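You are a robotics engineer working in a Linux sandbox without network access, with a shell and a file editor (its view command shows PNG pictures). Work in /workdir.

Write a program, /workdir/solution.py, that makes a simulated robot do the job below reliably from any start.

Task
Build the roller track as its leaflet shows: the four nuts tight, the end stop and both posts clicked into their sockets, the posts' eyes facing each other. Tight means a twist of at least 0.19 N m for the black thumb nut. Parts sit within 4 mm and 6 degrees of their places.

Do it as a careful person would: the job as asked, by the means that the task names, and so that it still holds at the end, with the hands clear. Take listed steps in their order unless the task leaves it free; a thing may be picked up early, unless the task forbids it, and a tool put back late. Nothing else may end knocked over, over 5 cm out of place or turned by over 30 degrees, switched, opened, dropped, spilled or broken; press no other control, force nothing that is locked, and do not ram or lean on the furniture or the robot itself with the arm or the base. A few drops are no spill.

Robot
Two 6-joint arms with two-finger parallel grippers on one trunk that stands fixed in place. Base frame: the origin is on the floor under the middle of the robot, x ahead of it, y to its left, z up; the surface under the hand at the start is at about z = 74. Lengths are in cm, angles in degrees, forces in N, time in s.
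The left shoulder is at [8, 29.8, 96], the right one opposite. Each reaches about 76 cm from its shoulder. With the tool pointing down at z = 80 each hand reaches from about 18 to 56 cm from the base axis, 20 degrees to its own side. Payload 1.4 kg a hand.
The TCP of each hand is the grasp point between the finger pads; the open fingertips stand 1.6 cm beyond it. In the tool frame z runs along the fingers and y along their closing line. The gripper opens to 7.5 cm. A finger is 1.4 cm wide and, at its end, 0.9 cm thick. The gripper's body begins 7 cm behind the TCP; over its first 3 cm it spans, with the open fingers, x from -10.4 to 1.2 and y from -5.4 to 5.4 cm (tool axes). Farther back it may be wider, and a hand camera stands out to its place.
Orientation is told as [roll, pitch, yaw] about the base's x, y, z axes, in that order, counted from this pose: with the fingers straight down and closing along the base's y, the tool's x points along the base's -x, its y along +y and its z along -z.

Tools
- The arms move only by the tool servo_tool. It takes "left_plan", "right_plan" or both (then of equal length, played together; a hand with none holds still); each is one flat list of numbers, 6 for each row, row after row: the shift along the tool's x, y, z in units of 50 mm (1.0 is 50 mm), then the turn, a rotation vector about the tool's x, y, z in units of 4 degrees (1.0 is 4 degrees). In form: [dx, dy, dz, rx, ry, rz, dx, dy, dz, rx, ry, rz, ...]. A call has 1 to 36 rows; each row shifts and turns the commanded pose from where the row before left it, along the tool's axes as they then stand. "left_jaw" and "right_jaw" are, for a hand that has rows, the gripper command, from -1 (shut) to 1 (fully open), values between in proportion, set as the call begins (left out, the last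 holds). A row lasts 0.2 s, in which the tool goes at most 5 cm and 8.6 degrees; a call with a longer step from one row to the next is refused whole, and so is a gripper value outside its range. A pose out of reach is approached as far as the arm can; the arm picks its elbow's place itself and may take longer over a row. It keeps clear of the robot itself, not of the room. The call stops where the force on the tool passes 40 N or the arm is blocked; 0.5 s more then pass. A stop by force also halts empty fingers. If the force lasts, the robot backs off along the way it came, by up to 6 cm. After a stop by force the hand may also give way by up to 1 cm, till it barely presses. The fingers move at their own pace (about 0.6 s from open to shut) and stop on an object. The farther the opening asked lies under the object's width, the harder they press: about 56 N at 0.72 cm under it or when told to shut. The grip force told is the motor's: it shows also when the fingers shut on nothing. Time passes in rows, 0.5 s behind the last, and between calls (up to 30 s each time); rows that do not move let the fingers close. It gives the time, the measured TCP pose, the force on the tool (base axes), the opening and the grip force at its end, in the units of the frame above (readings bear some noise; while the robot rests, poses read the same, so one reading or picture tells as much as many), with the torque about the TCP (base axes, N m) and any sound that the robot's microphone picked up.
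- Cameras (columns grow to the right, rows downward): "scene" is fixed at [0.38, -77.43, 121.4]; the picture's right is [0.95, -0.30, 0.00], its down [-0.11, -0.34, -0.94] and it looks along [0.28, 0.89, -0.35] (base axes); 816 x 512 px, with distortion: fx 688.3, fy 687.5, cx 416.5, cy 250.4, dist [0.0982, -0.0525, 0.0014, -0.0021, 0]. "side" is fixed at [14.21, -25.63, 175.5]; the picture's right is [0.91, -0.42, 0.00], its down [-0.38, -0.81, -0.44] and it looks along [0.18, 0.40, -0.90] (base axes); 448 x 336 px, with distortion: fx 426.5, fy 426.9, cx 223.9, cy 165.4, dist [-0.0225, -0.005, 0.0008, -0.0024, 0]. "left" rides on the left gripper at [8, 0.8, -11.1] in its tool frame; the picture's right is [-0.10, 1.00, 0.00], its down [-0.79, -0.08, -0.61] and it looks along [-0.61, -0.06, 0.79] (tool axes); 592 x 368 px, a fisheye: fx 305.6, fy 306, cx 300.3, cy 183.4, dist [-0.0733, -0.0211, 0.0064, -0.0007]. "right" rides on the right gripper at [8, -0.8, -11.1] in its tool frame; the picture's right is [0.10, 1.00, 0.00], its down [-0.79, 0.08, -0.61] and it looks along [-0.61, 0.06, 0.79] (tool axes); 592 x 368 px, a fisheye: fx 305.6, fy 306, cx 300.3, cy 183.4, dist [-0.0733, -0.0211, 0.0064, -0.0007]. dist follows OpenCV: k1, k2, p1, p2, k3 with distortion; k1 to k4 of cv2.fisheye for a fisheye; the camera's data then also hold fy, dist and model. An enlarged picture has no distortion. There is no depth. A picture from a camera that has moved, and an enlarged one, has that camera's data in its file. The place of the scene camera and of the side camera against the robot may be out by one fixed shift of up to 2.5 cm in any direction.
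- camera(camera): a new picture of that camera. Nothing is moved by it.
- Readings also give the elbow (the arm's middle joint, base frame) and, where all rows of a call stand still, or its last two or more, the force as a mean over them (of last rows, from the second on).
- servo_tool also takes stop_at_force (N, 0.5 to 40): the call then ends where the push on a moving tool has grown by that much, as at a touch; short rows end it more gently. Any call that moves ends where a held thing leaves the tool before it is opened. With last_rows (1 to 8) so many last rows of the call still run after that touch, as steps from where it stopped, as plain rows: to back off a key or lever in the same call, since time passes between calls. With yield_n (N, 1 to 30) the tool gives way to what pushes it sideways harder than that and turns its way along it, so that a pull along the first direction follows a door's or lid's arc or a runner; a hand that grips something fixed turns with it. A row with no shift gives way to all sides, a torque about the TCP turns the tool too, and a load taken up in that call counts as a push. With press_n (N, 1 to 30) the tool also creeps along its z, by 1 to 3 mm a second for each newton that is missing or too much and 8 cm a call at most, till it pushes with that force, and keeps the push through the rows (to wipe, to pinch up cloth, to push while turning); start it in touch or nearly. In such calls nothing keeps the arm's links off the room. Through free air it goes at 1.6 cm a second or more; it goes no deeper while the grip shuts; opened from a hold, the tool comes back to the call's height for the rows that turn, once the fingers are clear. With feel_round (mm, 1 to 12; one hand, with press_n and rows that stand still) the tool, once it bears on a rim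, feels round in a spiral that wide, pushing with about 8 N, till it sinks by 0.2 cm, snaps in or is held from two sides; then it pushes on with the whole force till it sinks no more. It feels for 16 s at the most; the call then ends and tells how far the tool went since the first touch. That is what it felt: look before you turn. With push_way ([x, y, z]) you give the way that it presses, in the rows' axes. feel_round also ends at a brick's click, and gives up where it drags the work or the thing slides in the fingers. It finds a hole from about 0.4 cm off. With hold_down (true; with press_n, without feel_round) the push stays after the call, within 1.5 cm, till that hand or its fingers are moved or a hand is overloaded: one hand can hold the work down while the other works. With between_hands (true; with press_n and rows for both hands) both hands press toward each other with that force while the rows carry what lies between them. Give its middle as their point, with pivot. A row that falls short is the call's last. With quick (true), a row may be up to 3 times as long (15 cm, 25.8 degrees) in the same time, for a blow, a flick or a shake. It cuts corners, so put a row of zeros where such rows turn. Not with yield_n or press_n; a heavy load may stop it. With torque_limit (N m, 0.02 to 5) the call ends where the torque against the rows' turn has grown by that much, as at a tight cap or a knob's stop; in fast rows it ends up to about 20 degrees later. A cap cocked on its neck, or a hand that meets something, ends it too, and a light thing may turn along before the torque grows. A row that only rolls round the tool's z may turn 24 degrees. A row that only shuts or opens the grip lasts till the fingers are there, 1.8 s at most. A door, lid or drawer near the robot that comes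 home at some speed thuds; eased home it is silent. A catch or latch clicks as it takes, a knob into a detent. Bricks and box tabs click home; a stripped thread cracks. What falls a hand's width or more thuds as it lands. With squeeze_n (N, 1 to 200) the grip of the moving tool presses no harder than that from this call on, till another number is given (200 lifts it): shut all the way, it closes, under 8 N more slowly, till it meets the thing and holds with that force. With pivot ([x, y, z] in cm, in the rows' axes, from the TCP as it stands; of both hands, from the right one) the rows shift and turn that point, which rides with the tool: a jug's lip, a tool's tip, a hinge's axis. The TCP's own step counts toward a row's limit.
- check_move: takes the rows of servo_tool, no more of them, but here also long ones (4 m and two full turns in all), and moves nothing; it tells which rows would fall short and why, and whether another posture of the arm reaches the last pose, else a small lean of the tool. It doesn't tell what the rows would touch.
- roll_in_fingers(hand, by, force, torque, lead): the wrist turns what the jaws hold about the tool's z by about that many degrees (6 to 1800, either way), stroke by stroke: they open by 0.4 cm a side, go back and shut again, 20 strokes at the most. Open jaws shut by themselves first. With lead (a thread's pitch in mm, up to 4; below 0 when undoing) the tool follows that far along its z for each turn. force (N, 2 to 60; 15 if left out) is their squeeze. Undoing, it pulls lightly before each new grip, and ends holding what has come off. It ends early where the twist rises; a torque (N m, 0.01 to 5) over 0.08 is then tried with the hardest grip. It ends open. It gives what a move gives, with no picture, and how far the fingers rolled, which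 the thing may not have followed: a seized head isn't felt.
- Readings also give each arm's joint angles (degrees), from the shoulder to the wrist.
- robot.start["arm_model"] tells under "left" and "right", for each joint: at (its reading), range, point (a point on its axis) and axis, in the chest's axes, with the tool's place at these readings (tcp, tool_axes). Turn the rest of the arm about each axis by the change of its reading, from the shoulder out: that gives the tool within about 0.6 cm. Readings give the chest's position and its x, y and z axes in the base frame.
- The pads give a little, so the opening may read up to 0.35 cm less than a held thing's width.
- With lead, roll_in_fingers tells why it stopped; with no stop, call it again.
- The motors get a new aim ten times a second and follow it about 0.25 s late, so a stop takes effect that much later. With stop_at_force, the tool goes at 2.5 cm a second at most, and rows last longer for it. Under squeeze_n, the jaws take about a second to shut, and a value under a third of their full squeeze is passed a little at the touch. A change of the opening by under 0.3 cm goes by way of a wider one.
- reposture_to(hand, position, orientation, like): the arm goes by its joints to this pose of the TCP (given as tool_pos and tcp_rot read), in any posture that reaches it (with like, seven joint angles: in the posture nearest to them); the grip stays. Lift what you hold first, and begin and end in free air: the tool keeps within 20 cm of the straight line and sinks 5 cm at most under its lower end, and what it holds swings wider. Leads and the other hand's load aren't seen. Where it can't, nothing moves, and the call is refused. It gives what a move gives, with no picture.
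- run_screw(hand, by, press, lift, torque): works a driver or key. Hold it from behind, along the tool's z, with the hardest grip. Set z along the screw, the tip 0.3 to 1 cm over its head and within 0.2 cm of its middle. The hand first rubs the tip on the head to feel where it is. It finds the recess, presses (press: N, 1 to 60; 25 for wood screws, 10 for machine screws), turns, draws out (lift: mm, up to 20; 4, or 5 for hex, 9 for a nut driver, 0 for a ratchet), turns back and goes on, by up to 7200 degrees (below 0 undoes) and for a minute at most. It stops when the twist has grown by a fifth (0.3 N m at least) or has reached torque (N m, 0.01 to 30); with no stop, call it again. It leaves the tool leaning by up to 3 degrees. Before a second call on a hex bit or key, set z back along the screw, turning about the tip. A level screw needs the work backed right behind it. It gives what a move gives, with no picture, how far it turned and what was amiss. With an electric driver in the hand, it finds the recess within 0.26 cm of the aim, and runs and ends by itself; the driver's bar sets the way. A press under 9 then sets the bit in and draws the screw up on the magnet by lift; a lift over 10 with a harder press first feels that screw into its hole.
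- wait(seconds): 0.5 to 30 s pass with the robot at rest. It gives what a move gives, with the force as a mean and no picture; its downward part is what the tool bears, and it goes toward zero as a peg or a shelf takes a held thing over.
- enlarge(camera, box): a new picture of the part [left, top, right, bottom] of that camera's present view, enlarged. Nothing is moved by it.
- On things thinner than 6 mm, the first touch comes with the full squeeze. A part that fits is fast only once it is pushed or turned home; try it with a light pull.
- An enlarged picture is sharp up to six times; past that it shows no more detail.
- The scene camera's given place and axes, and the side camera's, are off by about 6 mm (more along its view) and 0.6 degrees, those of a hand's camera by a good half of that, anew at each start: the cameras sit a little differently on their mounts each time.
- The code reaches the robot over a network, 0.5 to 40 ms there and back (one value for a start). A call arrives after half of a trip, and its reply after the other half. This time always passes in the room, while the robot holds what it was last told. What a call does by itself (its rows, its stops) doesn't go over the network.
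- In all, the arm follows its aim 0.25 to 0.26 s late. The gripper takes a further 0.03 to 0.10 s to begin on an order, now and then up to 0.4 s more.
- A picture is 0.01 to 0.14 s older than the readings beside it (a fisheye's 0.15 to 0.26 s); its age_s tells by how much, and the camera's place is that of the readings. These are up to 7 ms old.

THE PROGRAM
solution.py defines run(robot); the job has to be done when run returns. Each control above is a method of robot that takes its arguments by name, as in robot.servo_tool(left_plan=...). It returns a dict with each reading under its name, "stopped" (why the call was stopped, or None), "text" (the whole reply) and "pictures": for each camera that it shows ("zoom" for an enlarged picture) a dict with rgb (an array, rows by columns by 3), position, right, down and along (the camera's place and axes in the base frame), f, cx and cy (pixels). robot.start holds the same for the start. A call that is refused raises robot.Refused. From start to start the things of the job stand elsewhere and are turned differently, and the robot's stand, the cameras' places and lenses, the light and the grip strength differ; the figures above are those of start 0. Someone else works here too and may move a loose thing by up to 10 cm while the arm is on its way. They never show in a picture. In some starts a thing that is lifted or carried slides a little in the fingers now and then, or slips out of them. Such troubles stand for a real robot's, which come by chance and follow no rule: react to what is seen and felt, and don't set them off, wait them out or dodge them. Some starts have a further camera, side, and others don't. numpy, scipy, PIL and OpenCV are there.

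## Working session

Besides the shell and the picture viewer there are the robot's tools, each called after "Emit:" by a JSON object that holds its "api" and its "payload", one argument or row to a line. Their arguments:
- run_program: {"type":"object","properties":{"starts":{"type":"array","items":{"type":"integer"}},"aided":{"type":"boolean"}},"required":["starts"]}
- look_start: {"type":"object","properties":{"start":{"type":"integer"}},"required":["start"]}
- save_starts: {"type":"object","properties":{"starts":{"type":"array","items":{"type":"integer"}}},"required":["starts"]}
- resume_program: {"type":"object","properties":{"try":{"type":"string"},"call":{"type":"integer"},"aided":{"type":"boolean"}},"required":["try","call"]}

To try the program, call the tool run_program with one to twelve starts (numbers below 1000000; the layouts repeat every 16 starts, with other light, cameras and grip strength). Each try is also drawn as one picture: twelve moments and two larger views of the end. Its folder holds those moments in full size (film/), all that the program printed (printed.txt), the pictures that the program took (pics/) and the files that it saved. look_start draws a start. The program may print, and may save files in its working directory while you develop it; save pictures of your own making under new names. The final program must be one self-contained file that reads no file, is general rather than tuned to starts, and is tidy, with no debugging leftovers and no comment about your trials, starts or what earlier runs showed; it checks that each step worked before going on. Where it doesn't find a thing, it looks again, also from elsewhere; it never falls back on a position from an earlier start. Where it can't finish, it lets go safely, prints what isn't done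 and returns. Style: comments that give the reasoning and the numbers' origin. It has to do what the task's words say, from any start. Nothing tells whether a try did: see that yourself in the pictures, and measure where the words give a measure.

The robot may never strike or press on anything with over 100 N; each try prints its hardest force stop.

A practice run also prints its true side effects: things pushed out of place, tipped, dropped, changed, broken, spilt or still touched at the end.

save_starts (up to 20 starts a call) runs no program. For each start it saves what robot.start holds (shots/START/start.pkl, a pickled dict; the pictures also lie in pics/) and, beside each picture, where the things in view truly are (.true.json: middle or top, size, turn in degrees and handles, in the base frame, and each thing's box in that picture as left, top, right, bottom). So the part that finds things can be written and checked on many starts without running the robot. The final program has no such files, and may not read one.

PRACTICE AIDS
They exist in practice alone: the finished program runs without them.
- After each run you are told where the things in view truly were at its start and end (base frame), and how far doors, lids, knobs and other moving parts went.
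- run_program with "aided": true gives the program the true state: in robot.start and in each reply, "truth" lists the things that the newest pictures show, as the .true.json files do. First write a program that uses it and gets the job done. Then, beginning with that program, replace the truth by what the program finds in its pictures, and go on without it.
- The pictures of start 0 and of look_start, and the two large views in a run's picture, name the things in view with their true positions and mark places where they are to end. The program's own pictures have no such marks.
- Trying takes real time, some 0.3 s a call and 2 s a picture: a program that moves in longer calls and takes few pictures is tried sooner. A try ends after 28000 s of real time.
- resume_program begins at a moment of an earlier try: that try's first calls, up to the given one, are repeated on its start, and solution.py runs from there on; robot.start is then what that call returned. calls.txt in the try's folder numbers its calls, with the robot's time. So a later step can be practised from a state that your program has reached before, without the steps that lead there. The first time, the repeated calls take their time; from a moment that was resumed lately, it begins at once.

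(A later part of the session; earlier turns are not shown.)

```bash
cd /workdir; cat src/60_plan.py
```

```text
# ----------------------------------------------------------------------------------------------------------- planning

class Part:
    """How a kind of part is handled.

    widths gives, for each turn of the fingers' closing line from its y, how wide it is there. The TCP goes at height
    and at one of the offsets along the fingers' breadth. They may come askew by one of rolls and swivels, for the part
    to right itself as they shut. It fits its seat in each of turns. At clear above the seat it is a centimetre over all
    that is built; it meets the seat at entry above it, and finds its way in when it is no more than play aside.
    """

    def __init__(self, widths, height, turns, clear, entry, play, offsets=(), rolls=(), swivels=()):
        self.widths, self.height, self.turns = widths, height, turns
        self.clear, self.entry, self.play = clear, entry, play
        self.offsets, self.rolls, self.swivels = ([0] + [a * s for a in sizes for s in SIGNS]
                                                  for sizes in (offsets, rolls, swivels))


PARTS = {  # in the leaflet's order
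    "plate": Part({0: 0.6}, 3.9, (0, 180), 7.8, 4.6, 0.2, (1.8, 5.4), (5, 10, 15)),
    "roller": Part({90: 2.0}, 0.7, (0, 180), 3.9, 2.05, 0.2, (1,), (5, 10, 15, 20)),
    "rail": Part({0: 1.6}, 1.8, (0, 180), 3.6, 2.2, 0.12, (3, 6, 9.5), (4, 8, 12)),
    "nut": Part(dict.fromkeys(range(0, 180, 20), 2.4), 1.95, range(0, 360, 20), 2.6, 1.0, 0.18, (), (6, 12)),
    "stop": Part({90: 0.96, 0: 4.4}, 7.0, (0, 180), 8.2, 0.8, 0.13, (), (5, 10), (15, 30, 45)),
    "reflector": Part({0: 1.94, 90: 1.94}, 7.9, (0,), 7.0, 0.8, 0.13, (), (5,), (15, 30)),
}
PARTS["sender"] = PARTS["reflector"]
SEATS = {
    "plate": [shift(0, GAUGE * s, BED_TOP) for s in SIGNS],
    "roller": [shift(PITCH * i, 0, 4.4) for i in range(-2, 3)],
    "rail": [shift(0, GAUGE * s, PILLAR_TOP) for s in SIGNS],
    "nut": [shift(STUD_X * sx, GAUGE * sy, RAIL_TOP) for sx in SIGNS for sy in SIGNS],
    "stop": [shift(STUD_X, 0, BED_TOP)],
    "reflector": [shift(0, SOCKET_Y, BED_TOP) @ Rz(180)],
    "sender": [shift(0, -SOCKET_Y, BED_TOP)],
}
FLAT = ("rail", "nut")  # these are gripped with the fingertips nearly on the table


def clearance(bodies, things, least):
    """The narrowest gap between any of the (solid, pose) bodies and any of the things, up to least."""
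    corners = np.array([apply(M, solid.bounds) for solid, M in bodies])
    for thing in things:
        back, (low, high) = inv(thing.pose), thing.solid.bounds[[0, -1]]
        C = apply(back, corners)
        for k in np.flatnonzero(((C.max(1) > low - least) & (C.min(1) < high + least)).all(1)):
            solid, N = bodies[k][0], back @ bodies[k][1]
            for a, P in ((thing.solid, apply(N, solid.points)), (solid, apply(inv(N), thing.solid.points))):
                P = P[((P > a.bounds[0] - least) & (P < a.bounds[-1] + least)).all(1)]
                least = min(least, a.gap(P).min()) if len(P) else least
            if least < 0:
                return least
    return least


class Grasp:
    """pick is the tool's pose on the part as the fingers come, hold its pose once they have righted the part.

    Costs here and below are rough ranks of risk; a plan under 2 is an easy one.
    """

    def __init__(self, kind, yaw, offset, pitch, roll, swivel, last):
        part, flat, steep = PARTS[kind], kind in FLAT, abs(pitch) > 45
        self.width, lean = part.widths[yaw % 180], np.abs(np.sin(np.radians([pitch, roll])))
        # A leaning fingertip must be higher by what its corner dips. A steep one ends at the part's axis, so that it
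        # also serves for a toppled part. A post's head reaches out toward its eye.
        tip = TIP * flat + (TIP - 0.1) * steep
        height = part.height + flat * (0.6 * lean[0] - TIP) - 0.8 * steep
        at = shift(y=0.2 * (kind in POSTS)) @ Rz(yaw) @ shift(offset, 0, height)
        hand = Ry(pitch) @ shift(z=tip) @ DOWN
        slot = shift(z=(0.7 - part.height) * (kind == "plate"))  # a plate can only tilt about the rack's slot
        self.pick = shift(z=flat * lean[1] * (self.width / 2 + 0.6)) @ at @ Rz(swivel) @ slot @ Rx(roll) @ inv(slot) @ hand
        self.hold, self.roll, self.swivel = at @ hand, roll, swivel
        self.opening = self.width + (0.7 if kind == "roller" else 1.4 if flat else 2) + abs(swivel) / 20
        self.opening += abs(roll) / 12 * (kind == "plate")
        self.cost = (roll / {"roller": 25}.get(kind, 7)) ** 2 + (swivel / 25) ** 2
        self.cost += abs(pitch) / 50 + abs(offset) / 30 + steep + (self.width > 3)
        if last:  # a leaning or off-centre hold makes a part harder to aim
            self.cost += (pitch / 30) ** 2 + (offset / 6) ** 2


def hover(M):
    """The pose back along the fingers from which a part is first looked at, with the fingertips over all parts."""
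    return M @ shift(z=min(M[2, 3] - TABLE - 12.5, -5) / -M[2, 2])


@functools.lru_cache(None)
def grasps(kind, last):
    """All grasps, cheapest first; last tells that the part goes into its seat with them."""
    part, pitches = PARTS[kind], (0, -6, -12, -18, -26, -34, -42, 6, 12, 18, 24, 30) + (-50, -58, -66, 48, 56) * (kind in STANDING)
    ways = [(yaw + half, offset, pitch, roll, swivel) for (yaw, width), half, offset, pitch, roll, swivel in itertools.product(
        part.widths.items(), (0, 180), part.offsets, pitches, part.rolls, part.swivels) if width < 3 or not (roll or swivel)]
    return sorted((Grasp(kind, *way, last) for way in ways), key=lambda grasp: grasp.cost)


class Plan:
    """An arm takes a thing with a grasp to a goal: its seat in the bed's frame or, without one, a spot on the table.

    With no grasp it hooks the thing, the tool at hook in the thing's frame, and drags it there. bodies is the room
    that all this takes.
    """

    def __init__(self, cost, thing, arm, grasp, goal, bodies=(), hook=None):
        self.cost, self.thing, self.arm, self.grasp, self.goal = cost, thing, arm, grasp, goal
        self.bodies, self.hook = list(bodies), hook
        self.seat = self.origin = self.grip = None  # origin is the thing's pose before the lift, grip that in the tool


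CLEARING = 3.5  # the cost of first moving a small part out of the way


def tightness(bodies, things):
    """A cost for the gap to things of one sort, by its share of a comfortable one. Loose things are less well known."""
    need, extra = (0.8, 0) if things[0].holder or things[0].kind not in LOOSE else (1.5, things[0].kind in STANDING)
    share = (clearance(bodies, things, need + extra) - extra) / need
    return 4 * (1 - share) ** 2 if share > 0.12 else np.inf


def approach(arm, M, width, depth):
    """The hand's bodies on the last depth cm of its way to M."""
    return [body for back in (0, 2, 5, 8) if back <= depth for body in arm.bodies(M @ shift(z=-back), width)]


class Planner(Scene):
    def strain(self, arm, *poses):
        """A cost for coming near a joint's stop, where there is little room to correct."""
        margin = np.inf
        for M in poses:
            margin = min(margin, arm.margin(M))
            if margin < 2:
                return np.inf
        return max(14 - margin, 0) / 10

    def crowding(self, bodies, thing):
        """A cost for the nearness of the table and of the other things to these bodies."""
        # The fingers may touch the table, whose height is known to some 0.4 cm.
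        if any(apply(M, solid.corners)[:, 2].min() < TABLE + (1 if solid in (PALM, CAMERA) else -0.4) for solid, M in bodies):
            return np.inf
        others = self.others(thing)
        loose = [t for t in others if not t.holder and t.kind in LOOSE]
        firm = [Thing("teeth", t.pose) if (t.kind, thing.kind) == ("tray", "rail") else t for t in others if t not in loose]
        cost = tightness(bodies, firm)  # a rail may lie on the tray's floor
        for t in loose if cost < np.inf else ():
            cost += min(tightness(bodies, [t]), np.inf if t.kind == "rail" or t in self.stuck else CLEARING)
        return cost

    def reaching(self, arm, thing, grasp):
        M = thing.pose @ grasp.pick
        return approach(arm, M, grasp.opening, 8) + [(thing.solid, M @ inv(grasp.hold))] * bool(grasp.swivel)

    def room(self, arm, thing, grasp):
        """A cost for what is in the way of a grasp or hides the thing just before it, and for its having failed."""
        M = thing.pose @ grasp.pick
        if thing.kind == "plate" and thing.holder:
            # Tilted away from the rack's middle, a plate wedges in its slot and takes the rack along.
            if (thing.local @ grasp.pick @ inv(grasp.hold))[1, 2] * np.sign(thing.local[1, 3]) > 0.1:
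                return np.inf
        cost = self.crowding(self.reaching(arm, thing, grasp), thing)
        if cost < np.inf and not thing.holder:
            P, eye = apply(thing.pose, thing.solid.points[::3]), (M @ shift(z=-2) @ arm.mount)[:3, 3]
            hidden = [other.solid.hides(apply(inv(other.pose), P), apply(inv(other.pose), eye), 0.3)
                      for other in self.others(thing) if norm(other.middle - eye) < 15 + other.solid.radius]
            share = np.any(hidden, 0).mean() if hidden else 0
            cost += 3 * share / (1.4 - share)
        return cost + 2 * sum(norm(twist(inv(F) @ M) / (1.5, 1.5, 1.5, 10, 10, 10)) < 1 for F in self.missed)

    def best_goal(self, arm, thing, hold, width, goals, bound):
        """The cheapest of the (cost, pose) goals, which come in the order of their costs, for a part that is held so."""
        part, ranked, best = PARTS[thing.kind], [], (np.inf, None)
        for cost, goal in goals:
            if cost >= bound or len(ranked) >= 25:
                break
            cost += self.strain(arm, goal @ hold, shift(z=part.clear) @ goal @ hold)
            ranked += [(cost, goal)] if cost < bound else []
        for cost, goal in sorted(ranked, key=first):
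            if cost < min(best[0], bound):
                best = min(best, (cost + self.crowding(approach(arm, goal @ hold, width + 0.7, 2), thing), goal), key=first)
        return best

    def cheapest(self, thing, goals, last, bound=25.0):
        """The cheapest plan under a bound that takes a thing to one of the goals, or only lifts it; None if none does."""
        best, known, pose, least = None, {}, thing.pose, goals[0] if goals else (0, None)
        for grasp, arm in itertools.product(grasps(thing.kind, last), self.arms):
            if grasp.cost + least[0] >= bound:
                break
            key = arm.side, grasp.hold.tobytes()
            cost = grasp.cost + known.get(key, least)[0]
            if cost < bound:
                own = grasp.cost + self.strain(arm, pose @ grasp.pick, hover(pose @ grasp.pick))
                if goals and own + least[0] < bound and key not in known:
                    known[key] = self.best_goal(arm, thing, grasp.hold, grasp.width, goals, bound)
                cost = own + known.get(key, least)[0]
            if cost < bound:
                cost += self.room(arm, thing, grasp)
            if cost < bound:
                best, bound = Plan(cost, thing, arm, grasp, known.get(key, least)[1]), cost - 0.3
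        if best and goals:
            best.bodies = self.reaching(best.arm, thing, best.grasp)
            best.bodies += approach(best.arm, best.goal @ best.grasp.hold, best.grasp.width + 0.7, 2)
        return best

    def seatings(self, kind, seat):
        """The poses in which a part fills its seat, with their costs."""
        rolls = (0, -8, 8, -16, 16) if kind == "roller" else (0,)
        return [(abs(roll) / 40, self.bed.pose @ seat @ Rz(a) @ Ry(roll)) for roll in rolls for a in PARTS[kind].turns]

    def spots(self, thing, seat, shunned=()):
        """Free poses on the table clear of some bodies, with the cost of going on to the seat, cheapest first."""
        holds, goals = [], self.seatings(thing.kind, seat)
        for grasp, arm in itertools.product(grasps(thing.kind, True), self.arms):
            bound = min([cost for cost, _, _ in holds] + [8]) + 0.7
            if not grasp.roll and not grasp.swivel and grasp.cost < bound:
                holds.append((grasp.cost + self.best_goal(arm, thing, grasp.hold, grasp.width, goals, bound)[0], arm, grasp))
        holds = sorted(holds, key=first)[:4]
        corner, cell, rest = np.array([20.0, -36.0]), 0.5, RESTS[thing.kind][0]
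        cells = box(*(np.arange(a, a + 80, cell) for a in corner), [TABLE])
        free = self.vacant(cells, self.others(thing), 0) & ~self.vacant(cells, [self.area], 0)
        for solid, M in shunned:
            if apply(M, solid.corners)[:, 2].min() < TABLE + thing.solid.bounds[-1, 2] + 2.5:
                free &= self.vacant(cells, [Thing("body", M, solid=solid)], 1)
        gaps = cv2.distanceTransform(np.pad(free.reshape(160, 160)[1:-1, 1:-1], 1).astype(np.uint8), cv2.DIST_L2, 5) * cell
        cells, found = cells.reshape(160, 160, 3)[:96:3, ::3].reshape(-1, 3), []
        for angle in range(0, 360, 360 if thing.kind == "nut" else 15):
            P = (cells[:, None, :2] + apply(Rz(angle), thing.solid.points)[:, :2] - corner) / cell
            gap = gaps[tuple(np.moveaxis(np.round(P).astype(int).clip(0, 159), -1, 0))].min(1)
            found += [(max(5 - gap[k], 0) / 2 + norm(cells[k] - thing.middle) / 100, shift(*cells[k]) @ Rz(angle) @ rest)
                      for k in np.flatnonzero(gap > 1.4)[::3 if thing.kind in STANDING else 1]]
        for tray, x, angle in itertools.product(self.things, (0, -2, 2), (0, 180)):
            if (tray.kind, thing.kind) == ("tray", "rail"):  # its floor is bare by then, and its ends are open
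                M = tray.pose @ shift(x, 0, 0.45) @ Rz(angle)
                found.append((abs(x) / 10 + 2 * self.crowding([(thing.solid, M)], thing), M))
        return sorted(((cost + min([6] + [c + self.strain(arm, hover(M @ grasp.pick), M @ grasp.pick) for c, arm, grasp in holds]), M)
                       for cost, M in sorted(found, key=first)[:1200] if cost < np.inf), key=first)

    def plan(self, things, seat, relays):
        """The best way to fill a seat with one of the things: at once or, if that is hard, by way of a free spot.

        Each relay so far makes another less welcome. A roller would not lie still on the table, nor a plate stand.
        """
        best, kind = None, things[0].kind
        for thing in things:
            if not best or best.cost > 2:
                best = self.cheapest(thing, self.seatings(kind, seat), True, best.cost - 1 if best else 25) or best
        if best:
            best.seat = inv(self.bed.pose) @ best.goal
        for thing in things:
            if not best or best.seat is not None and best.cost > 3 + 2 * relays and kind in LOOSE:
                spots = self.spots(thing, seat)
                best = spots and self.cheapest(thing, spots, False, best.cost - 0.5 - relays if best else 25) or best
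        if kind == "rail" and (not best or best.cost > 5):
            best = self.raking(min(things, key=lambda rail: rail.middle[0]), seat, best.cost if best else 30) or best
        return best

    def next_move(self, things, seat, relays):
        """The plan for a seat or, if small parts are in its way, the one that stands the first of them aside."""
        plan, shunned, seen = self.plan(things, seat, relays), [], []
        while plan:
            seen.append(plan.thing)
            blockers = [t for t in self.others(plan.thing) if not t.holder and t.kind in LOOSE
                        and tightness(plan.bodies, [t]) > CLEARING]
            if not blockers:
                return plan
            thing, shunned = blockers[0], shunned + plan.bodies
            spots = thing not in seen and self.spots(thing, SEATS[thing.kind][0], shunned)
            plan = spots and self.cheapest(thing, spots, False)
            if not plan:
                self.stuck.append(thing)
                return self.next_move(things, seat, relays)
        raise Astray(things[0], "cannot be brought to its seat from where it seems to be")

    def hooks(self, rail, places):
        """The tool's poses in a rail's frame that put the shut fingers to one of the places, cheapest first.

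        A place is a cost and a frame on the rail's side, with its y pointing out of it. The fingertips go 0.2 cm over
        the table and 0.6 cm off the side.
        """
        found = []
        for arm, (cost, place), lean, spin in itertools.product(self.arms, places, (10, 18, 26, 34, 42, 48), range(-110, 111, 22)):
            A = rail.pose @ place
            swing = np.degrees(np.arctan2(*(apply(A, (0, 1.5, 0)) - arm.base)[1::-1]))
            M = Rz(swing - heading(A)) @ Ry(-lean) @ Rz(spin) @ DOWN
            P = np.vstack([apply(M, finger.points) for finger in SOLID_FINGERS])
            P = P[P[:, 2] < P[:, 2].min() + 1.1]
            M = A @ shift(-P[:, 0].mean(), 0.6 - P[:, 1].min(), 0.2 - P[:, 2].min()) @ M
            found.append((cost + (lean / 35) ** 2 + self.strain(arm, M, hover(M)), arm, inv(rail.pose) @ M))
        return sorted((hook for hook in found if hook[0] < np.inf), key=first)

    def drags(self, rail):
        """The ways to drag a rail: hooks, and the poses that it goes through, the last one first.

        It bears on its ends, so pulled from behind it turns about the end that is farther from the fingers.
        """
        start, behind = rail.pose, np.sign(rail.pose[0, 1])
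        for end in SIGNS:
            hooks = self.hooks(rail, [(3 / x, shift(end * x, 0.8 * behind) @ Rz(90 - 90 * behind)) for x in (9, 6, 3)])
            for angle in (12, 18, 25, 33, 42):
                yield hooks, [start @ shift(-11.5 * end) @ Rz(-behind * end * a) @ shift(11.5 * end) for a in np.arange(angle, 2, -4.0)]
            hooks = self.hooks(rail, [(2, shift(11.82 * end) @ Rz(-90 * end))])
            for way in (8, 13):
                yield hooks, [start @ shift(-end * way)]

    def raking(self, rail, seat, bound):
        """The cheapest plan under a bound that drags a far rail nearer, counting what it takes to go on from there."""
        best, start = None, rail.pose
        relay = 0.5 + min([cost for cost, _ in self.spots(rail, seat)] + [6])
        for hooks, poses in self.drags(rail):
            swept, goal = [(rail.solid, M) for M in poses], poses[0]
            base = self.crowding(swept, rail) if hooks else np.inf
            if base < bound and base + hooks[0][0] < bound:
                rail.local, spare = goal, min(bound - base - hooks[0][0], 12)
                direct = self.cheapest(rail, self.seatings("rail", seat), True, spare)
                lift = self.cheapest(rail, None, False, (direct.cost if direct else spare) - relay)
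                rail.local = start
                base += lift.cost + relay if lift else direct.cost if direct else 15 + (goal - start)[0, 3] / 2
            for cost, arm, hook in hooks:
                if base + cost >= bound:
                    break
                M, pull = start @ hook, apply(goal, hook[:3, 3]) - apply(start, hook[:3, 3])
                bodies = approach(arm, M, 0, 5) + [b for t in (1, 2, 3) for b in arm.bodies(shift(*pull * t / 3) @ M, 0)]
                cost += base + self.strain(arm, shift(*pull) @ M) + self.crowding(bodies, rail)
                if cost < bound:
                    best, bound = Plan(cost, rail, arm, None, goal, bodies + swept, hook), cost - 0.3
        return best

    def stroke(self, nut, near):
        """The arm and its poses, in the bed's frame, for a long clockwise turn of a nut; the arm near is preferred.

        A hand that leans keeps its wrist nearer to the nut's axis, so it can turn a nut farther away.
        """
        best, at = (0, None, None), shift(*nut.local[:2, 3], RAIL_TOP + 0.2)
        for arm, pitch in itertools.product(self.arms, (0, -6, -12, -18, -24)):
            hold, run = Grasp("nut", 0, 0, pitch, 0, 0, True).hold, []
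            swing = np.degrees(np.arctan2(*(nut.middle - arm.base)[1::-1])) - heading(self.bed.pose)
            for yaw in range(120, -121, -8):
                M = self.bed.pose @ at @ Rz(swing + yaw) @ hold
                free = self.strain(arm, M, M @ shift(z=-3)) < 1 and self.crowding(arm.bodies(M, 3.6), nut) < CLEARING
                run = run + [at @ Rz(swing + yaw) @ hold] if free else []
                best = max(best, (min(len(run), 24) * (1 + pitch / 60) * (1 + (arm is near)), arm, run[-24:]), key=first)
        if best[0] < 3:
            raise Trouble("no arm can turn a nut there")
        return best[1:]
```

```bash
cd /workdir; cat src/70_hands.py
```

```text
# ------------------------------------------------------------------------------------------------ taking and setting

def spread(a, b, reach):
    """First steps for a fit: a grid of three by three along two axes."""
    return [reach * (i * np.eye(6)[a] + j * np.eye(6)[b]) for i in (0, -1, 1) for j in (0, -1, 1)]


def snapped(arm):
    """Whether a part was heard to snap into its socket, and not to pop out again."""
    return "snap" in arm.heard.split("pop")[-1]


THREAD = 0.55  # how far over the rail a nut rests before it is turned
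TIGHT = 0.4  # N m: the task's 0.19, up to 0.1 of the wrist's own friction in the reading, and as much for its noise


class Hands(Planner):
    def locate(self, thing, view, rough):
        """Puts a resting thing, with all that it holds, where the view shows it; tells whether the view does."""
        group = [thing] + [t for t in self.things if t.holder is thing]
        spin = 0.01 if thing.kind == "nut" else np.degrees(1 / thing.solid.radius)
        doubt = np.array([1, 1, 0.6, 0.7, 0.7, 0.6 * spin]) * (0.7 if rough else 0.25)
        if thing.holder:
            doubt[2:5] = 0.005, 0.03, 0.03
        if rough:
            fit = best_fit(group, [view], doubt, spread(0, 1, 0.8), self.things)
            if fit.score < 0.5:
                fit = max(fit, best_fit(group, [view], 1.5 * doubt, spread(0, 1, 1.7), self.things), key=lambda f: f.score)
        else:
            fit = Fit(group, [view], doubt, (0.3, 0.15, 0.08), self.things)
        LOG("locate", thing.kind, fit.x, fit.score, fit.count)
        if fit.score < least_score(thing.kind):
            return not rough and fit.count < 30  # too little of it is in view to tell
        thing.put(fit.pose, thing.holder)
        along = rough and thing.kind == "rail" and lengthwise(thing, view, self.others(thing))
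        if along:
            thing.local = thing.local @ shift(along)
            thing.put(best_fit(group, [view], doubt, [(x, 0, 0, 0, 0, 0) for x in (0, -0.6, 0.6)], self.things).pose, None)
        return True

    def find(self, arm, thing, rough):
        """Looks at a resting thing and at what holds it. Returns how far it is from where it was expected."""
        before, view = thing.bounds, arm.look(thing.bounds, 2.5 if rough or thing.holder else 1)
        for t, roughly in ((thing.holder, rough), (thing, rough and not thing.holder)):
            if t and not self.locate(t, view, roughly):
                raise Astray(t, "does not show where it was")
        return norm(thing.bounds - before).max()

    def berths(self, kind):
        """The empty places that holders have for a kind of part, as (holder, pose in it)."""
        places = {("bed", kind): SEATS.get(kind, []), ("rack", "plate"): IN_RACK, ("tray", "roller"): IN_TRAY}
        return [(holder, M) for holder in self.things for M in places.get((holder.kind, kind), [])
                if not self.occupant(holder, kind, M)]

    def occupant(self, holder, kind, place):
        return next((t for t in self.things if t.holder is holder and t.kind == kind
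                     and norm(t.local[:2, 3] - place[:2, 3]) < 1), None)

    def seek(self, thing):
        """Finds a thing anew, first within the 10 cm that someone may have moved it, and notes what holds it."""
        kind, before, things = thing.kind, thing.pose, self.things
        self.things = [t for t in things if thing not in (t, t.holder)]
        try:
            berths = [(holder, M @ shift(z=THREAD / 2 * (kind == "nut"))) for holder, M in self.berths(kind)]
            self.views = [self.close_view(thing.bounds * (1, 1, 0) + (0, 0, TABLE + 1), yaw, 12) for yaw in (0, 60)]
            pose = self.gather(kind, 1, [before] + [holder.pose @ M for holder, M in berths], True)[0].pose
        finally:
            self.things, self.views = things, []
        pose = pose @ Rz(180 * (LOOKS[kind][0] == 180 and pose[:3, 0] @ before[:3, 0] < 0))
        thing.put(pose, None)
        LOG("SOUGHT", kind, thing.middle, tilt(pose))
        # A stop or post is set anew even if it stands in its socket, since only the snap tells that it is fast.
        for holder, M in berths if kind not in STANDING else ():
            if norm(apply(holder.pose @ M, thing.solid.middle) - thing.middle) < 0.6:
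                thing.local, thing.holder = M, holder
                if holder is self.bed and kind != "nut" and not self.seated(thing, self.close_view(thing.bounds, 0, 5)):
                    thing.put(pose, None)

    def see_grip(self, plan, views):
        """Measures how the held thing sits in the fingers, which centre it and square it but for its pitch.

        The hand's own camera tells its distance and pitch poorly, so without a second view what was known before
        counts for much, unless it has clearly slid.
        """
        thing, tool = plan.thing, views[0].tool
        thing.local = plan.grip
        along = 0.3 if thing.kind == "rail" else 0.02  # a rail's ends are too far off to be seen well at the pick
        doubt = (along, 0.04, 0.02, 0.2, 0.15, 0.25) if len(views) == 1 else (0.2, 0.04, 0.2, 0.3, 1, 0.3)
        fit = Fit([thing], views, doubt, (0.25, 0.15, 0.08), self.things, tool)
        starts = [(x, 0, z, 0, pitch, 0) for x, z in ((0, 0), (0, 0.45), (0.4, 0.2), (-0.4, 0.2)) for pitch in (0, -2.5, 2.5)]
        slid = best_fit([thing], views, (0.4, 0.04, 0.3, 0.3, 3, 0.3), starts, self.things, tool, 0.3)
        LOG("grip", fit.x, fit.each, "or", slid.x, slid.each)
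        if slid.score > (1.25 if len(views) == 1 else 1.05) * fit.score:
            fit = slid
        if fit is slid or len(views) > 1:
            plan.grip = step(fit.x * (1, 0, 1, 0, 1, 0)) @ plan.grip
        thing.put(fit.pose, plan.arm)

    def watch(self, arm, points):
        """The parked hand's view of the other's work, set right by the bed that it shows: a list of one or none."""
        watcher = self.arms[arm is self.arms[0]]
        view = watcher.look(apply(inv(watcher.fix), np.vstack([points, self.bed.bounds])), 1)
        view.fix, view.beside = watcher.fix, gripper(arm.pose, arm.width, SOLID_FINGERS) + [(CAMERA, arm.pose)]
        group, frame = [self.bed] + [thing for thing in self.things if thing.holder is self.bed], view.pose
        frame[:3, 3] = self.bed.middle
        doubt = 1.5, 1.5, 0.4, 0.8, 0.8, 0.8
        fit = Fit(group, [view], doubt, (0.5, 0.2, 0.08), self.things, frame)
        for reach in (0.8, 1.8):
            if fit.score < 0.55:
                fit = max(fit, best_fit(group, [view], doubt, spread(0, 1, reach), self.things, frame), key=lambda f: f.score)
        LOG("watch", fit.x, fit.score, fit.count)
        if fit.score < 0.45 or fit.count < 100:
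            return []
        view.fix = watcher.fix = inv(fit.move) @ view.fix
        return [view]

    def reach(self, plan, pose, width):
        """Hovers over a pose in the part's frame. Tells whether the part lies near enough to where the plan has it."""
        self.go(plan.arm, hover(plan.thing.pose @ pose), width=width)
        return self.find(plan.arm, plan.thing, True) < 1.5

    def pick(self, plan):
        arm, thing, grasp = plan.arm, plan.thing, plan.grasp
        M, top = thing.pose @ grasp.pick, apply(thing.pose, thing.solid.corners)[:, 2].max()
        near = grasp.pick @ shift(z=(top + 0.6 - apply(M, (0, 0, TIP))[2]) / M[2, 2])  # the fingertips just over the part
        self.missed.append(M)  # until it has worked
        for _ in range(3):
            arm.slide(thing.pose @ near, 1.5)
            moved = self.find(arm, thing, False)
            if moved > 1.5:
                raise Astray(thing, "has moved")
            if moved < 0.4:
                break
        arm.settle(thing.pose @ near, (0, 0, TIP), 0.15, 0.8)
        M = thing.pose @ grasp.pick
        arm.slide(M, 1.5)
        arm.settle(M, (0, 0, TIP / 2), 0.12, 0.8, tries=2)
        LOG("down", twist(inv(M) @ arm.pose), arm.force)
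        # As a rolled hand shuts, its lower fingertip leaves the table; so it follows down, to keep the upper one low.
        sink = 0.02 * abs(grasp.roll) * (thing.kind in FLAT)
        arm.play([arm.inverse(shift(z=-sink) @ arm.forward(arm.goal))], 5, 0, squeeze_n=200)
        LOG("shut", arm.width, arm.reply[arm.side + "_grip_force"], twist(inv(M) @ arm.pose))
        if abs(arm.width - grasp.width + 0.1) > 0.35:
            raise Astray(thing, "is not rightly between the fingers, which shut to %.1f cm" % arm.width)
        self.missed.pop()
        plan.origin, plan.grip = M @ inv(grasp.hold), step(twist(inv(arm.pose) @ M) * (1, 0, 1, 0, 1, 0)) @ inv(grasp.hold)
        arm.held, arm.span, thing.holder, thing.local = thing, grasp.width, arm, plan.grip
        up = plan.origin[:3, 2] if thing.kind == "plate" else np.array([0, 0, 1])
        arm.slide(shift(*2.5 * up) @ M, 1.3)
        self.see_grip(plan, [arm.look(thing.bounds, 0.8)])

    def release(self, arm, holder):
        arm.held.put(arm.held.pose, holder)
        arm.held = None
        arm.jaws(arm.span + 0.7)
        arm.back_off()

    def set_down(self, plan):
        """Stands the held part on its spot. The soft arm is aimed 0.3 cm too low, so that the part surely bears."""
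        arm, thing = plan.arm, plan.thing
        self.go(arm, shift(z=2.5) @ plan.goal @ inv(thing.local))
        self.see_grip(plan, [arm.look(thing.bounds, 0.8)])
        M = plan.goal @ inv(thing.local)
        arm.slide(shift(z=1) @ M, 1.5)
        arm.settle(M, thing.local[:3, 3], 0.3, 1, 1.0, 2)
        arm.nudge(M, thing.local[:3, 3], 9, -0.3)
        LOG("set", twist(inv(plan.goal) @ thing.pose), arm.force)
        self.release(arm, None)
        self.find(arm, thing, True)

    def rake(self, plan, pull):
        """Puts the shut fingers behind a rail and draws it nearer."""
        arm, M = plan.arm, plan.thing.pose @ plan.hook
        arm.slide(M @ shift(z=-2.5), 1.5)
        arm.settle(M @ shift(z=-2.5), (0, 0, TIP), 0.2, 1, tries=2)
        arm.slide(M, 1.5)
        LOG("hook", twist(inv(M) @ arm.pose), arm.force)
        self.lost.append(plan.thing)
        arm.slide(shift(*pull) @ M, 0.6)
        LOG("raked", twist(inv(shift(*pull) @ M) @ arm.pose), arm.force)
        arm.slide(shift(*pull * 0.9 + (0, 0, 4)) @ M, 1.5)
        plan.thing.local = plan.goal

    def misfit(self, thing, seat):
        """The steps of a part's ends from their places in the seat, in the bed's frame."""
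        P = thing.solid.bounds[::2] * ((0, 1, 0) if thing.kind == "roller" else (1, 1, 0))
        return apply(inv(self.bed.pose) @ thing.pose, P) - apply(seat, P)

    def sight_seat(self, plan, rough=False):
        """One picture of the held part and the bed, which tells the one's place against the other."""
        thing, goal = plan.thing, self.bed.pose @ plan.seat
        view = plan.arm.look(np.vstack([thing.bounds, apply(goal, thing.solid.bounds),
                                        apply(goal, box(pair(4), pair(4), [0]))]), 1.5)
        if not (self.locate(self.bed, view, rough) or not rough and self.locate(self.bed, view, True)):
            raise Trouble("the bed does not show where it was")
        self.see_grip(plan, [view] + self.watch(plan.arm, thing.bounds))

    def over_seat(self, plan, x=0.0, y=0.0, z=0.0):
        """The tool's pose that has the held part so far from its seat, along the bed's axes."""
        return self.bed.pose @ shift(x, y, z) @ plan.seat @ inv(plan.thing.local)

    def align(self, plan, aside):
        """Brings the held part to 0.4 cm over where it would meet its seat, and so far aside."""
        thing, part = plan.thing, PARTS[plan.thing.kind]
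        sharp = np.array([0.5, 0.5, np.degrees(0.04 / norm(thing.solid.bounds[0, :2]))])
        for _ in range(4):
            off = self.misfit(thing, plan.seat) - (*aside, part.entry + 0.4)
            LOG("  off", off[[0, 3]].ravel(), plan.arm.force)
            if norm(off[:, :2]).max() < 0.6 * part.play and abs(off[:, 2]).max() < 0.3 or abs(plan.arm.force[2]) > 12:
                break  # it is there, or it bears on something with more than the joints' friction
            square = norm((off - off.mean(0))[:, :2]).max() < 0.4 * part.play and np.ptp(off[:, 2]) < 0.2
            plan.arm.nudge(self.over_seat(plan, *aside, part.entry), thing.local[:3, 3], 9 if square else sharp, 0.4)

    def insert(self, plan):
        """Tries the part in its seat with light pecks, each aimed by a new picture, and lowers it once it goes in."""
        arm, thing, part = plan.arm, plan.thing, PARTS[plan.thing.kind]
        self.go(arm, self.over_seat(plan, z=part.clear))
        arm.heard = ""
        self.sight_seat(plan, True)
        if thing.kind in STANDING:  # these come down clear of the nuts and rails, and in from outside
            out = unit(plan.seat[:2, 3]) * (2.4 if thing.kind == "stop" else 0.8)
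            arm.slide(self.over_seat(plan, *out, part.clear), 1.5)
            arm.slide(self.over_seat(plan, *out, part.entry + 0.9), 1.5)
            self.sight_seat(plan)
            self.align(plan, out)
        arm.slide(self.over_seat(plan, z=part.entry + 0.6), 1.5)
        # Later pecks go round the first one, beginning along the camera's direction, in which it is least sure.
        away = heading(inv(self.bed.pose) @ arm.pose)
        for k, (reach, angle) in enumerate([(0, 0)] * 3 + [(1, a) for a in (0, 180, 60, 240, 120, 300)]):
            aside = apply(Rz(away + angle), (reach * part.play, 0, 0))[:2]
            self.align(plan, aside)
            self.sight_seat(plan)
            self.align(plan, aside)
            arm.nudge(self.over_seat(plan, *aside, part.entry), thing.local[:3, 3], 9, -0.5)
            LOG("landed", self.misfit(thing, plan.seat)[[0, 3]].ravel(), arm.force)
            self.sight_seat(plan)
            LOG("peck", reach, angle, self.misfit(thing, plan.seat)[[0, 3]].ravel(), arm.force, arm.heard)
            if self.lower(plan):
                return
            arm.slide(self.over_seat(plan, *aside, part.entry + 0.6))
        raise Trouble("the %s does not go in" % thing.kind)

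    def lower(self, plan):
        """Takes a part that has found its way in down to its seat; tells whether it got there."""
        arm, thing, part = plan.arm, plan.thing, PARTS[plan.thing.kind]
        depth = part.entry - self.misfit(thing, plan.seat)[:, 2]
        if thing.kind in STANDING:
            return depth.mean() > 0.12 and norm(self.misfit(thing, plan.seat).mean(0)[:2]) < 0.2 and self.click(plan)
        if depth.mean() > 0.08 and depth.min() < 0.25:  # the peck may only have fallen short
            arm.slide(shift(z=-0.3) @ arm.forward(arm.goal))
            depth = part.entry - 0.05 - self.misfit(thing, plan.seat)[:, 2]
            LOG("deeper", depth[[0, 3]], arm.force)
        if thing.kind == "nut" or depth.min() < 0.25:  # a nut drops onto its thread by itself
            return depth.mean() > 0.25 and thing.kind == "nut"
        arm.slide(self.over_seat(plan, z=-0.1), 0.8, stop_at_force=15)
        self.sight_seat(plan)
        LOG("lowered", self.misfit(thing, plan.seat)[[0, 3]].ravel(), arm.force, arm.reply["stopped"])
        return self.misfit(thing, plan.seat)[:, 2].max() < 0.4

    def click(self, plan):
        """Presses a part straight into its socket, harder step by step and with a wiggle, till it snaps."""
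        arm, thing = plan.arm, plan.thing
        foot, force, height = thing.local[:3, 3], 4, self.misfit(thing, plan.seat)[:, 2].mean()
        while force <= 20 and not snapped(arm):
            wiggle = [(1, 0), (0, 1), (-1, 0), (0, -1), (0, 0)] if force > 4 else [(0, 0)]
            arm.bear(self.over_seat(plan, z=max(height - 0.1, 0)), foot, [(x, y, -force) for x, y in wiggle])
            before, height = height, self.misfit(thing, plan.seat)[:, 2].mean()
            LOG("press", force, self.misfit(thing, plan.seat)[[0, 3]].ravel(), arm.force, arm.heard)
            force += 4 * (before - height < 0.15)
            if norm(self.misfit(thing, plan.seat).mean(0)[:2]) > 0.35:  # it is sliding off the rim
                break
        arm.bear(self.over_seat(plan, z=height), foot, [(0, 0, 0)])
        self.sight_seat(plan)
        LOG("pressed", self.misfit(thing, plan.seat)[[0, 3]].ravel(), arm.force, arm.heard)
        return snapped(arm)

    def seated(self, thing, view):
        """Whether a view shows the part within the task's 0.4 cm of where it should be on the bed."""
        if not (self.locate(self.bed, view, False) or self.locate(self.bed, view, True)):
            return False
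        fit = Fit([thing], [view], (0.2, 0.2, 0.2, 1, 1, 1), (0.3, 0.15, 0.08), self.things)
        off = norm(apply(fit.move, thing.bounds[::2]) - thing.bounds[::2]).max()  # at the corners of its underside
        LOG("placed", thing.kind, fit.x, fit.score, fit.count, off)
        return fit.score > (0.55 if thing.kind in ("plate", "rail") else 0.4) and off < 0.4  # long edges match by chance

    def confirm(self, arm, thing):
        if not (self.seated(thing, arm.look(thing.bounds, 4)) or
                any(self.seated(thing, self.close_view(thing.bounds, yaw, 5)) for yaw in (0, 70))):
            raise Astray(thing, "is not in its seat")

    def tighten(self, nut, arm, poses):
        """Runs a nut down in strokes of the wrist, then twists it in small steps till the torque reads TIGHT."""
        LOG("stroke", arm.side, len(poses), tilt(poses[0]))
        self.go(arm, self.bed.pose @ poses[0] @ shift(z=-2.5), width=3.8)
        self.locate(self.bed, arm.look(nut.bounds, 4), True)
        arm.slide(shift(z=0.15) @ self.bed.pose @ poses[0])
        # Each stroke sinks a little more than the thread's 0.1 cm a turn, to keep the nut on it.
        path = [arm.inverse(shift(z=z) @ self.bed.pose @ M) for z, M in zip(np.linspace(0.15, 0, len(poses)), poses)]
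        small_steps = [a + (b - a) * t for a, b in zip(path[:7], path[1:]) for t in (1 / 3, 2 / 3, 1)]
        snug = tight = False
        for k in range(6 + 400 // len(path)):  # the thread takes six turns; this allows nine
            arm.jaws(0, 5, squeeze_n=50 if snug else 22)  # at 22 N the fingers ride over the nut's corners near TIGHT
            if arm.width < 1.9:
                raise Astray(nut, "is not on its stud")
            before = arm.torque[2], arm.width, apply(inv(self.bed.pose @ nut.local), arm.pose[:3, 3])
            if snug:
                for q in small_steps:  # the pads give so much that a step adds under 0.1 N m
                    earlier = arm.torque[2]
                    arm.play([q], 1)
                    LOG("  twist", q[5] - path[0][5], arm.q[5] - path[0][5], arm.torque, arm.heard)
                    tight = (earlier + arm.torque[2]) / 2 >= TIGHT
                    if tight:
                        break
                snug = arm.torque[2] > TIGHT / 2
                HOOK("tight", self, arm, path, tight)
            else:
                snug = not arm.play(path[1:], 1, torque_limit=0.22)
            LOG("turn", k, *before, "->", arm.torque[2], apply(inv(self.bed.pose @ nut.local), arm.pose[:3, 3]), arm.force, arm.reply["stopped"], arm.heard)
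            arm.jaws(3.8)
            arm.restart()
            if tight:
                nut.local = shift(*nut.local[:2, 3], RAIL_TOP)
                return arm.back_off(3)
            done = np.argmin([abs(q[5] - arm.q[5]) for q in path])
            arm.play(path[done::-1], 2)
            arm.rebase()
            if abs(arm.q - path[0]).max() > 0.5:
                arm.play(path[:1], 2)
        raise Trouble("the nut does not get tight")
```

```bash
cd /workdir; cat src/80_job.py; cat dev/hooks.py dev/e17.py dev/e16.py dev/e11.py dev/lg.sh
```

```text
# ---------------------------------------------------------------------------------------------------------------- job

MOVES, FAILURES = 16, 5  # for one seat; drags, relays and parts in the way can take half of these moves


class Job(Hands):
    def carry_out(self, plan):
        """Carries out a plan, unless the part turns out to lie elsewhere."""
        arm, thing = plan.arm, plan.thing
        if not plan.grasp:
            pull = apply(plan.goal, plan.hook[:3, 3]) - apply(thing.pose, plan.hook[:3, 3])
            if self.reach(plan, plan.hook, 0):
                self.rake(plan, pull)
        elif arm.held or self.reach(plan, plan.grasp.pick, plan.grasp.opening):
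            if not arm.held:
                self.pick(plan)
            if plan.seat is None:
                return self.set_down(plan)
            self.insert(plan)
            self.release(arm, self.bed)
            thing.local = shift(z=THREAD * (thing.kind == "nut")) @ plan.seat
            if thing.kind in STANDING and not snapped(arm):
                raise Astray(thing, "has popped out of its socket")

    def fill(self, kind, seat):
        """Gets a part of a kind into a seat, and makes sure of it. After whatever goes wrong it takes stock and goes on."""
        plan, arm, relays, failures, self.stuck = None, self.arms[0], 0, 0, []
        for _ in range(MOVES):
            try:
                # A plate or roller stays in the hand for another try, as it would not stay put on the table.
                if arm.held and arm.held.kind in LOOSE:
                    self.put_away(plan)
                while self.lost:
                    self.seek(self.lost[0])
                    self.lost.pop(0)
                if not self.occupant(self.bed, kind, seat):
                    if not arm.held:
                        parts = [t for t in self.things if t.kind == kind and t.holder is not self.bed]
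                        plan = self.next_move(sorted(parts, key=lambda t: norm(t.middle - self.arms[0].base)), seat, relays)
                        arm = plan.arm
                        relays += plan.seat is None and plan.hook is None and plan.thing.kind == kind
                        LOG("RAKE", arm.side, plan.cost, plan.thing.middle, plan.hook[:3, 3], tilt(plan.hook), plan.goal[:2, 3], heading(inv(plan.thing.pose) @ plan.goal)) if not plan.grasp else LOG("PLAN", plan.thing.kind, arm.side, plan.cost, plan.thing.middle, plan.grasp.hold[:3, 3], "tilt %.0f" % tilt(plan.grasp.hold), plan.grasp.roll, plan.grasp.swivel, plan.goal[:2, 3] if plan.seat is None else "")
                    self.carry_out(plan)
                thing = self.occupant(self.bed, kind, seat)
                if thing:
                    if kind == "nut":
                        arm, poses = self.stroke(thing, arm)
                        self.tighten(thing, arm, poses)
                    return self.confirm(arm, thing)
            except Trouble as trouble:
                print("Trouble:", trouble)
                LOG("TROUBLE", trouble, arm.heard)
                self.free(arm, trouble)
                CHECK(self, "trouble")
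                failures += 1
                if failures == FAILURES:
                    break
        if arm.held:
            self.put_away(plan)
        raise Trouble("a %s could not be put in" % kind)

    def free(self, arm, trouble):
        """Notes what has gone astray, and takes an empty hand away from the work."""
        if isinstance(trouble, Astray) and trouble.thing not in self.lost:
            self.lost.append(trouble.thing)
        if arm.held in self.lost:
            arm.held.put(arm.held.pose, None)
            arm.held = None
        if not arm.held and arm.pose[2, 3] < TABLE + 12:
            arm.jaws(arm.width + 0.8)
            arm.back_off()

    def put_away(self, plan):
        """Stands the held part on a free spot, or else where it came from."""
        arm, thing = plan.arm, plan.thing
        spots = self.spots(thing, SEATS[thing.kind][0]) if thing.kind in LOOSE else []
        goal = self.best_goal(arm, thing, inv(thing.local), arm.span, spots, 25)[1]
        plan.goal = plan.origin if goal is None else goal
        self.set_down(plan)

    def inspect(self):
        """Looks at the finished track once more. Returns the parts that no view shows in their seats."""
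        doubtful = [thing for thing in self.things if thing.holder is self.bed]
        for yaw in (0, 70, -70):
            if doubtful:
                view = self.close_view(np.vstack([thing.bounds for thing in doubtful]), yaw, 3)
                doubtful = [thing for thing in doubtful if not self.seated(thing, view)]
        return doubtful

    def clear(self):
        for arm in self.arms:
            if not arm.held:
                self.park(arm)


def run(robot):
    job, steps = Job(robot), [(kind, seat) for kind in PARTS for seat in SEATS[kind]]
    try:
        job.survey()
        COMPARE(job); CHECK(job, "survey")
        while steps:
            job.fill(*steps[0])
            CHECK(job, "%s%d" % (steps[0][0], 16 - len(steps)))
            steps.pop(0)
        for thing in job.inspect():
            print("The last look does not show a %s in its seat." % thing.kind)
    except (Trouble, robot.Refused) as trouble:
        print("Stopped:", trouble)
    print("Not done: " + ", ".join(kind for kind, _ in steps) if steps else "All parts are put in.")
    try:
        job.clear()
    except (Trouble, robot.Refused) as trouble:
        print("The hands are not drawn back:", trouble)

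# ==== development hooks (not part of the final program) ====
import pickle as _pk, os as _os, time as _time, glob as _glob, traceback as _tb
np.set_printoptions(suppress=True,precision=2,linewidth=200,legacy='1.25')
_LOG=open('log.txt','w',buffering=1) if not globals().get('OFFLINE') else None
_NV=[0]; _SC=[]
def _clock(): return max([x.reply['clock'] for x in getattr(_SC[0],'arms',[])] or [0]) if _SC else 0
def LOG(*a):
    print('[%.1f v%d]'%(_clock(),_NV[0]-1),*[('%.2f'%x if isinstance(x,float) else x) for x in a],file=_LOG)
_START=int(_os.getcwd().split('start')[-1].split('_')[0]) if 'start' in _os.getcwd() else 0
if not globals().get('OFFLINE'):
    _vi=View.__init__
    def _vinit(self,arm,picture):
        _vi(self,arm,picture); self.index=_NV[0]; _NV[0]+=1; ts=_SC[0].things
        _os.makedirs('views',exist_ok=True)
        _pk.dump(dict(side=arm.side,width=arm.width,pic={**picture,'rgb':None},fix=getattr(arm,'fix',np.eye(4)),other=[(a.pose,a.width,a.held and ts.index(a.held)) for a in getattr(_SC[0],'arms',[]) if a is not arm],told_mount=arm.told_mount,mount=arm.mount,offsets=arm.offsets,base=arm.base,told_base=arm.told_base,first=arm.first,errors=arm.errors,lash=arm.lash,white=arm.white,clock=arm.reply['clock'],
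                      held=arm.held and (arm.held.kind,arm.held.local),hi=arm.held and ts.index(arm.held),things=[(t.kind if t.kind!='box' else 'nut',t.pose) for t in ts],holders=[ts.index(t.holder) if t.holder in ts else None for t in ts]),open('views/%d.pkl'%self.index,'wb'))
    View.__init__=_vinit
    _an=Arm.note; _AF=open('arm.txt','w',buffering=1)
    def _anote(self,reply):
        _an(self,reply)
        if hasattr(self,'aim'): print(reply['clock'],int(self.side=='left'),int(bool(reply.get('stopped'))),*np.r_[joints(self.aim),self.read,self.force,self.torque,self.width].round(3),file=_AF)
    Arm.note=_anote
    _si=Scene.__init__
    def _sinit(self,*a): _SC.append(self); self.things=[]; _si(self,*a)
    Scene.__init__=_sinit
def CHECK(job,name):
    "pickles the job's state for resume_program"
    robot=job.arms[0].robot; pics=[a.reply.get('pictures') for a in job.arms]
    class P(_pk.Pickler):
        def persistent_id(s,o):
            if o is robot: return 'robot'
            if isinstance(o,View) or o is not None and any(o is p for p in pics): return 'none'
            if isinstance(o,type) and globals().get(o.__name__) is o: return o.__name__
    with open('ck_%.2f_%s.pkl'%(_clock(),name.replace(' ','-')),'wb') as f: P(f).dump(job)
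    LOG('CHECK',name,'cpu %.0f'%_time.process_time())
def RESTORE(cls,robot,f=None):
    if f is None:
        fs=_glob.glob('/workdir/tmp/ck/%d_*.pkl'%_START); t=lambda f: float(f.split('_')[-1][:-4]); f=min(fs,key=lambda f:abs(t(f)-robot.start['clock'])); LOG('restored',f,robot.start['clock'])
    class U(_pk.Unpickler):
        def persistent_load(s,k): return robot if k=='robot' else None if k=='none' else globals().get(k,cls)
    job=U(open(f,'rb')).load(); job.__class__=cls; _SC[:]=[job]
    if not hasattr(job,'area'):
        for t in job.things: t.solid=SOLIDS[t.kind]
        for a in job.arms: a.span=0; a.fix=np.eye(4)
        job.missed=[]; job.stuck=[]; job.mark_off(job.clutter)
    if not hasattr(job,'lost'): job.lost=[]
    return job
def COMPARE(job):
    T=_pk.load(open('/workdir/tmp/truth.pkl','rb'))[_START%16]; o=''
    for t in job.things:
        c=[(norm(t.middle[:2]-m[:2]),(heading(t.pose)-y+180)%360-180) for n,m,y in T if t.kind in n.replace('reflector post','reflector')]
        if c: d,a=min(c); o+=' %s %.1f'%(t.kind[:3],d)+(' (%.0f)'%a if t.kind in POSTS else '')
    LOG('vs truth',o)
def SKIP(cls,robot):
    "takes the survey of this start from an earlier try"
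    f=sorted(_glob.glob('/workdir/runs/*_start%d/ck_*_survey.pkl'%_START))[-1]; job=RESTORE(cls,robot,f)
    for a in job.arms: a.fix=np.eye(4); a.read=None; a.lash=np.zeros(6); a.note(robot.start); a.restart()
    return job
def HOOK(*a): pass
_run=run
def run(robot):
    try: _run(robot)
    except Exception: LOG(_tb.format_exc()); print('CRASH',_tb.format_exc()[-300:])
def HOOK(what,job,arm,path,tight):
    if not tight or _START not in (32,35): return
    q0=arm.goal.copy(); d=(path[1]-path[0])/5
    for i in range(1,25):
        arm.play([q0+d*i],2); LOG('  OVER',(q0+d*i)[5]-path[0][5],arm.q[5]-path[0][5],arm.torque,arm.width,arm.heard,arm.reply['stopped'])
        if 'crack' in arm.heard: break
def run(robot):
    try:
        job=SKIP(Job,robot)
        todo=(("rail",0),("nut",0)) if _START in (32,35) else (("rail",0),("rail",1),("stop",0),("reflector",0),("sender",0))
        for kind,k in todo:
            if _clock()>520: break
            try:
                job.fill(kind,SEATS[kind][k]); CHECK(job,'%s%d'%(kind,k))
            except Trouble:
                LOG('FAILED',kind,k,_tb.format_exc())
                if any(a.held for a in job.arms): return
        LOG('INSPECT',[t.kind for t in job.inspect()])
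    except Exception: LOG(_tb.format_exc())
def run(robot):
    try:
        if robot.start['clock']>1: job=RESTORE(Job,robot)
        else: job=Job(robot); job.survey(); COMPARE(job); CHECK(job,'survey')
        for kind in PARTS:
            for k,seat in enumerate(SEATS[kind]):
                if any(t.holder is job.bed and t.kind==kind and norm(t.local[:3,3]-seat[:3,3])<1.5 for t in job.things): continue
                if kind=='nut' and not any(t.holder is job.bed and t.kind=='rail' and t.local[1,3]*seat[1,3]>0 for t in job.things): continue
                if kind=='roller' and sum(t.holder is job.bed and t.kind=='plate' for t in job.things)<2: continue
                try: job.fill(kind,seat); CHECK(job,'%s%d'%(kind,k))
                except (Trouble,KeyError,IndexError):
                    LOG('FAILED',kind,k,_tb.format_exc())
                    if any(a.held for a in job.arms): return
        for a in job.arms: job.park(a)
    except Exception: LOG(_tb.format_exc())
#!/bin/bash
grep -hE '^\[|Error|Trouble|line ' /workdir/runs/$1*/log.txt | grep -v calib | sed -E 's/ +/ /g; s/\[ /[/g; s/ \]/]/g; s/([ [-])0\./\1./g' | cut -c1-${2:-170}
```

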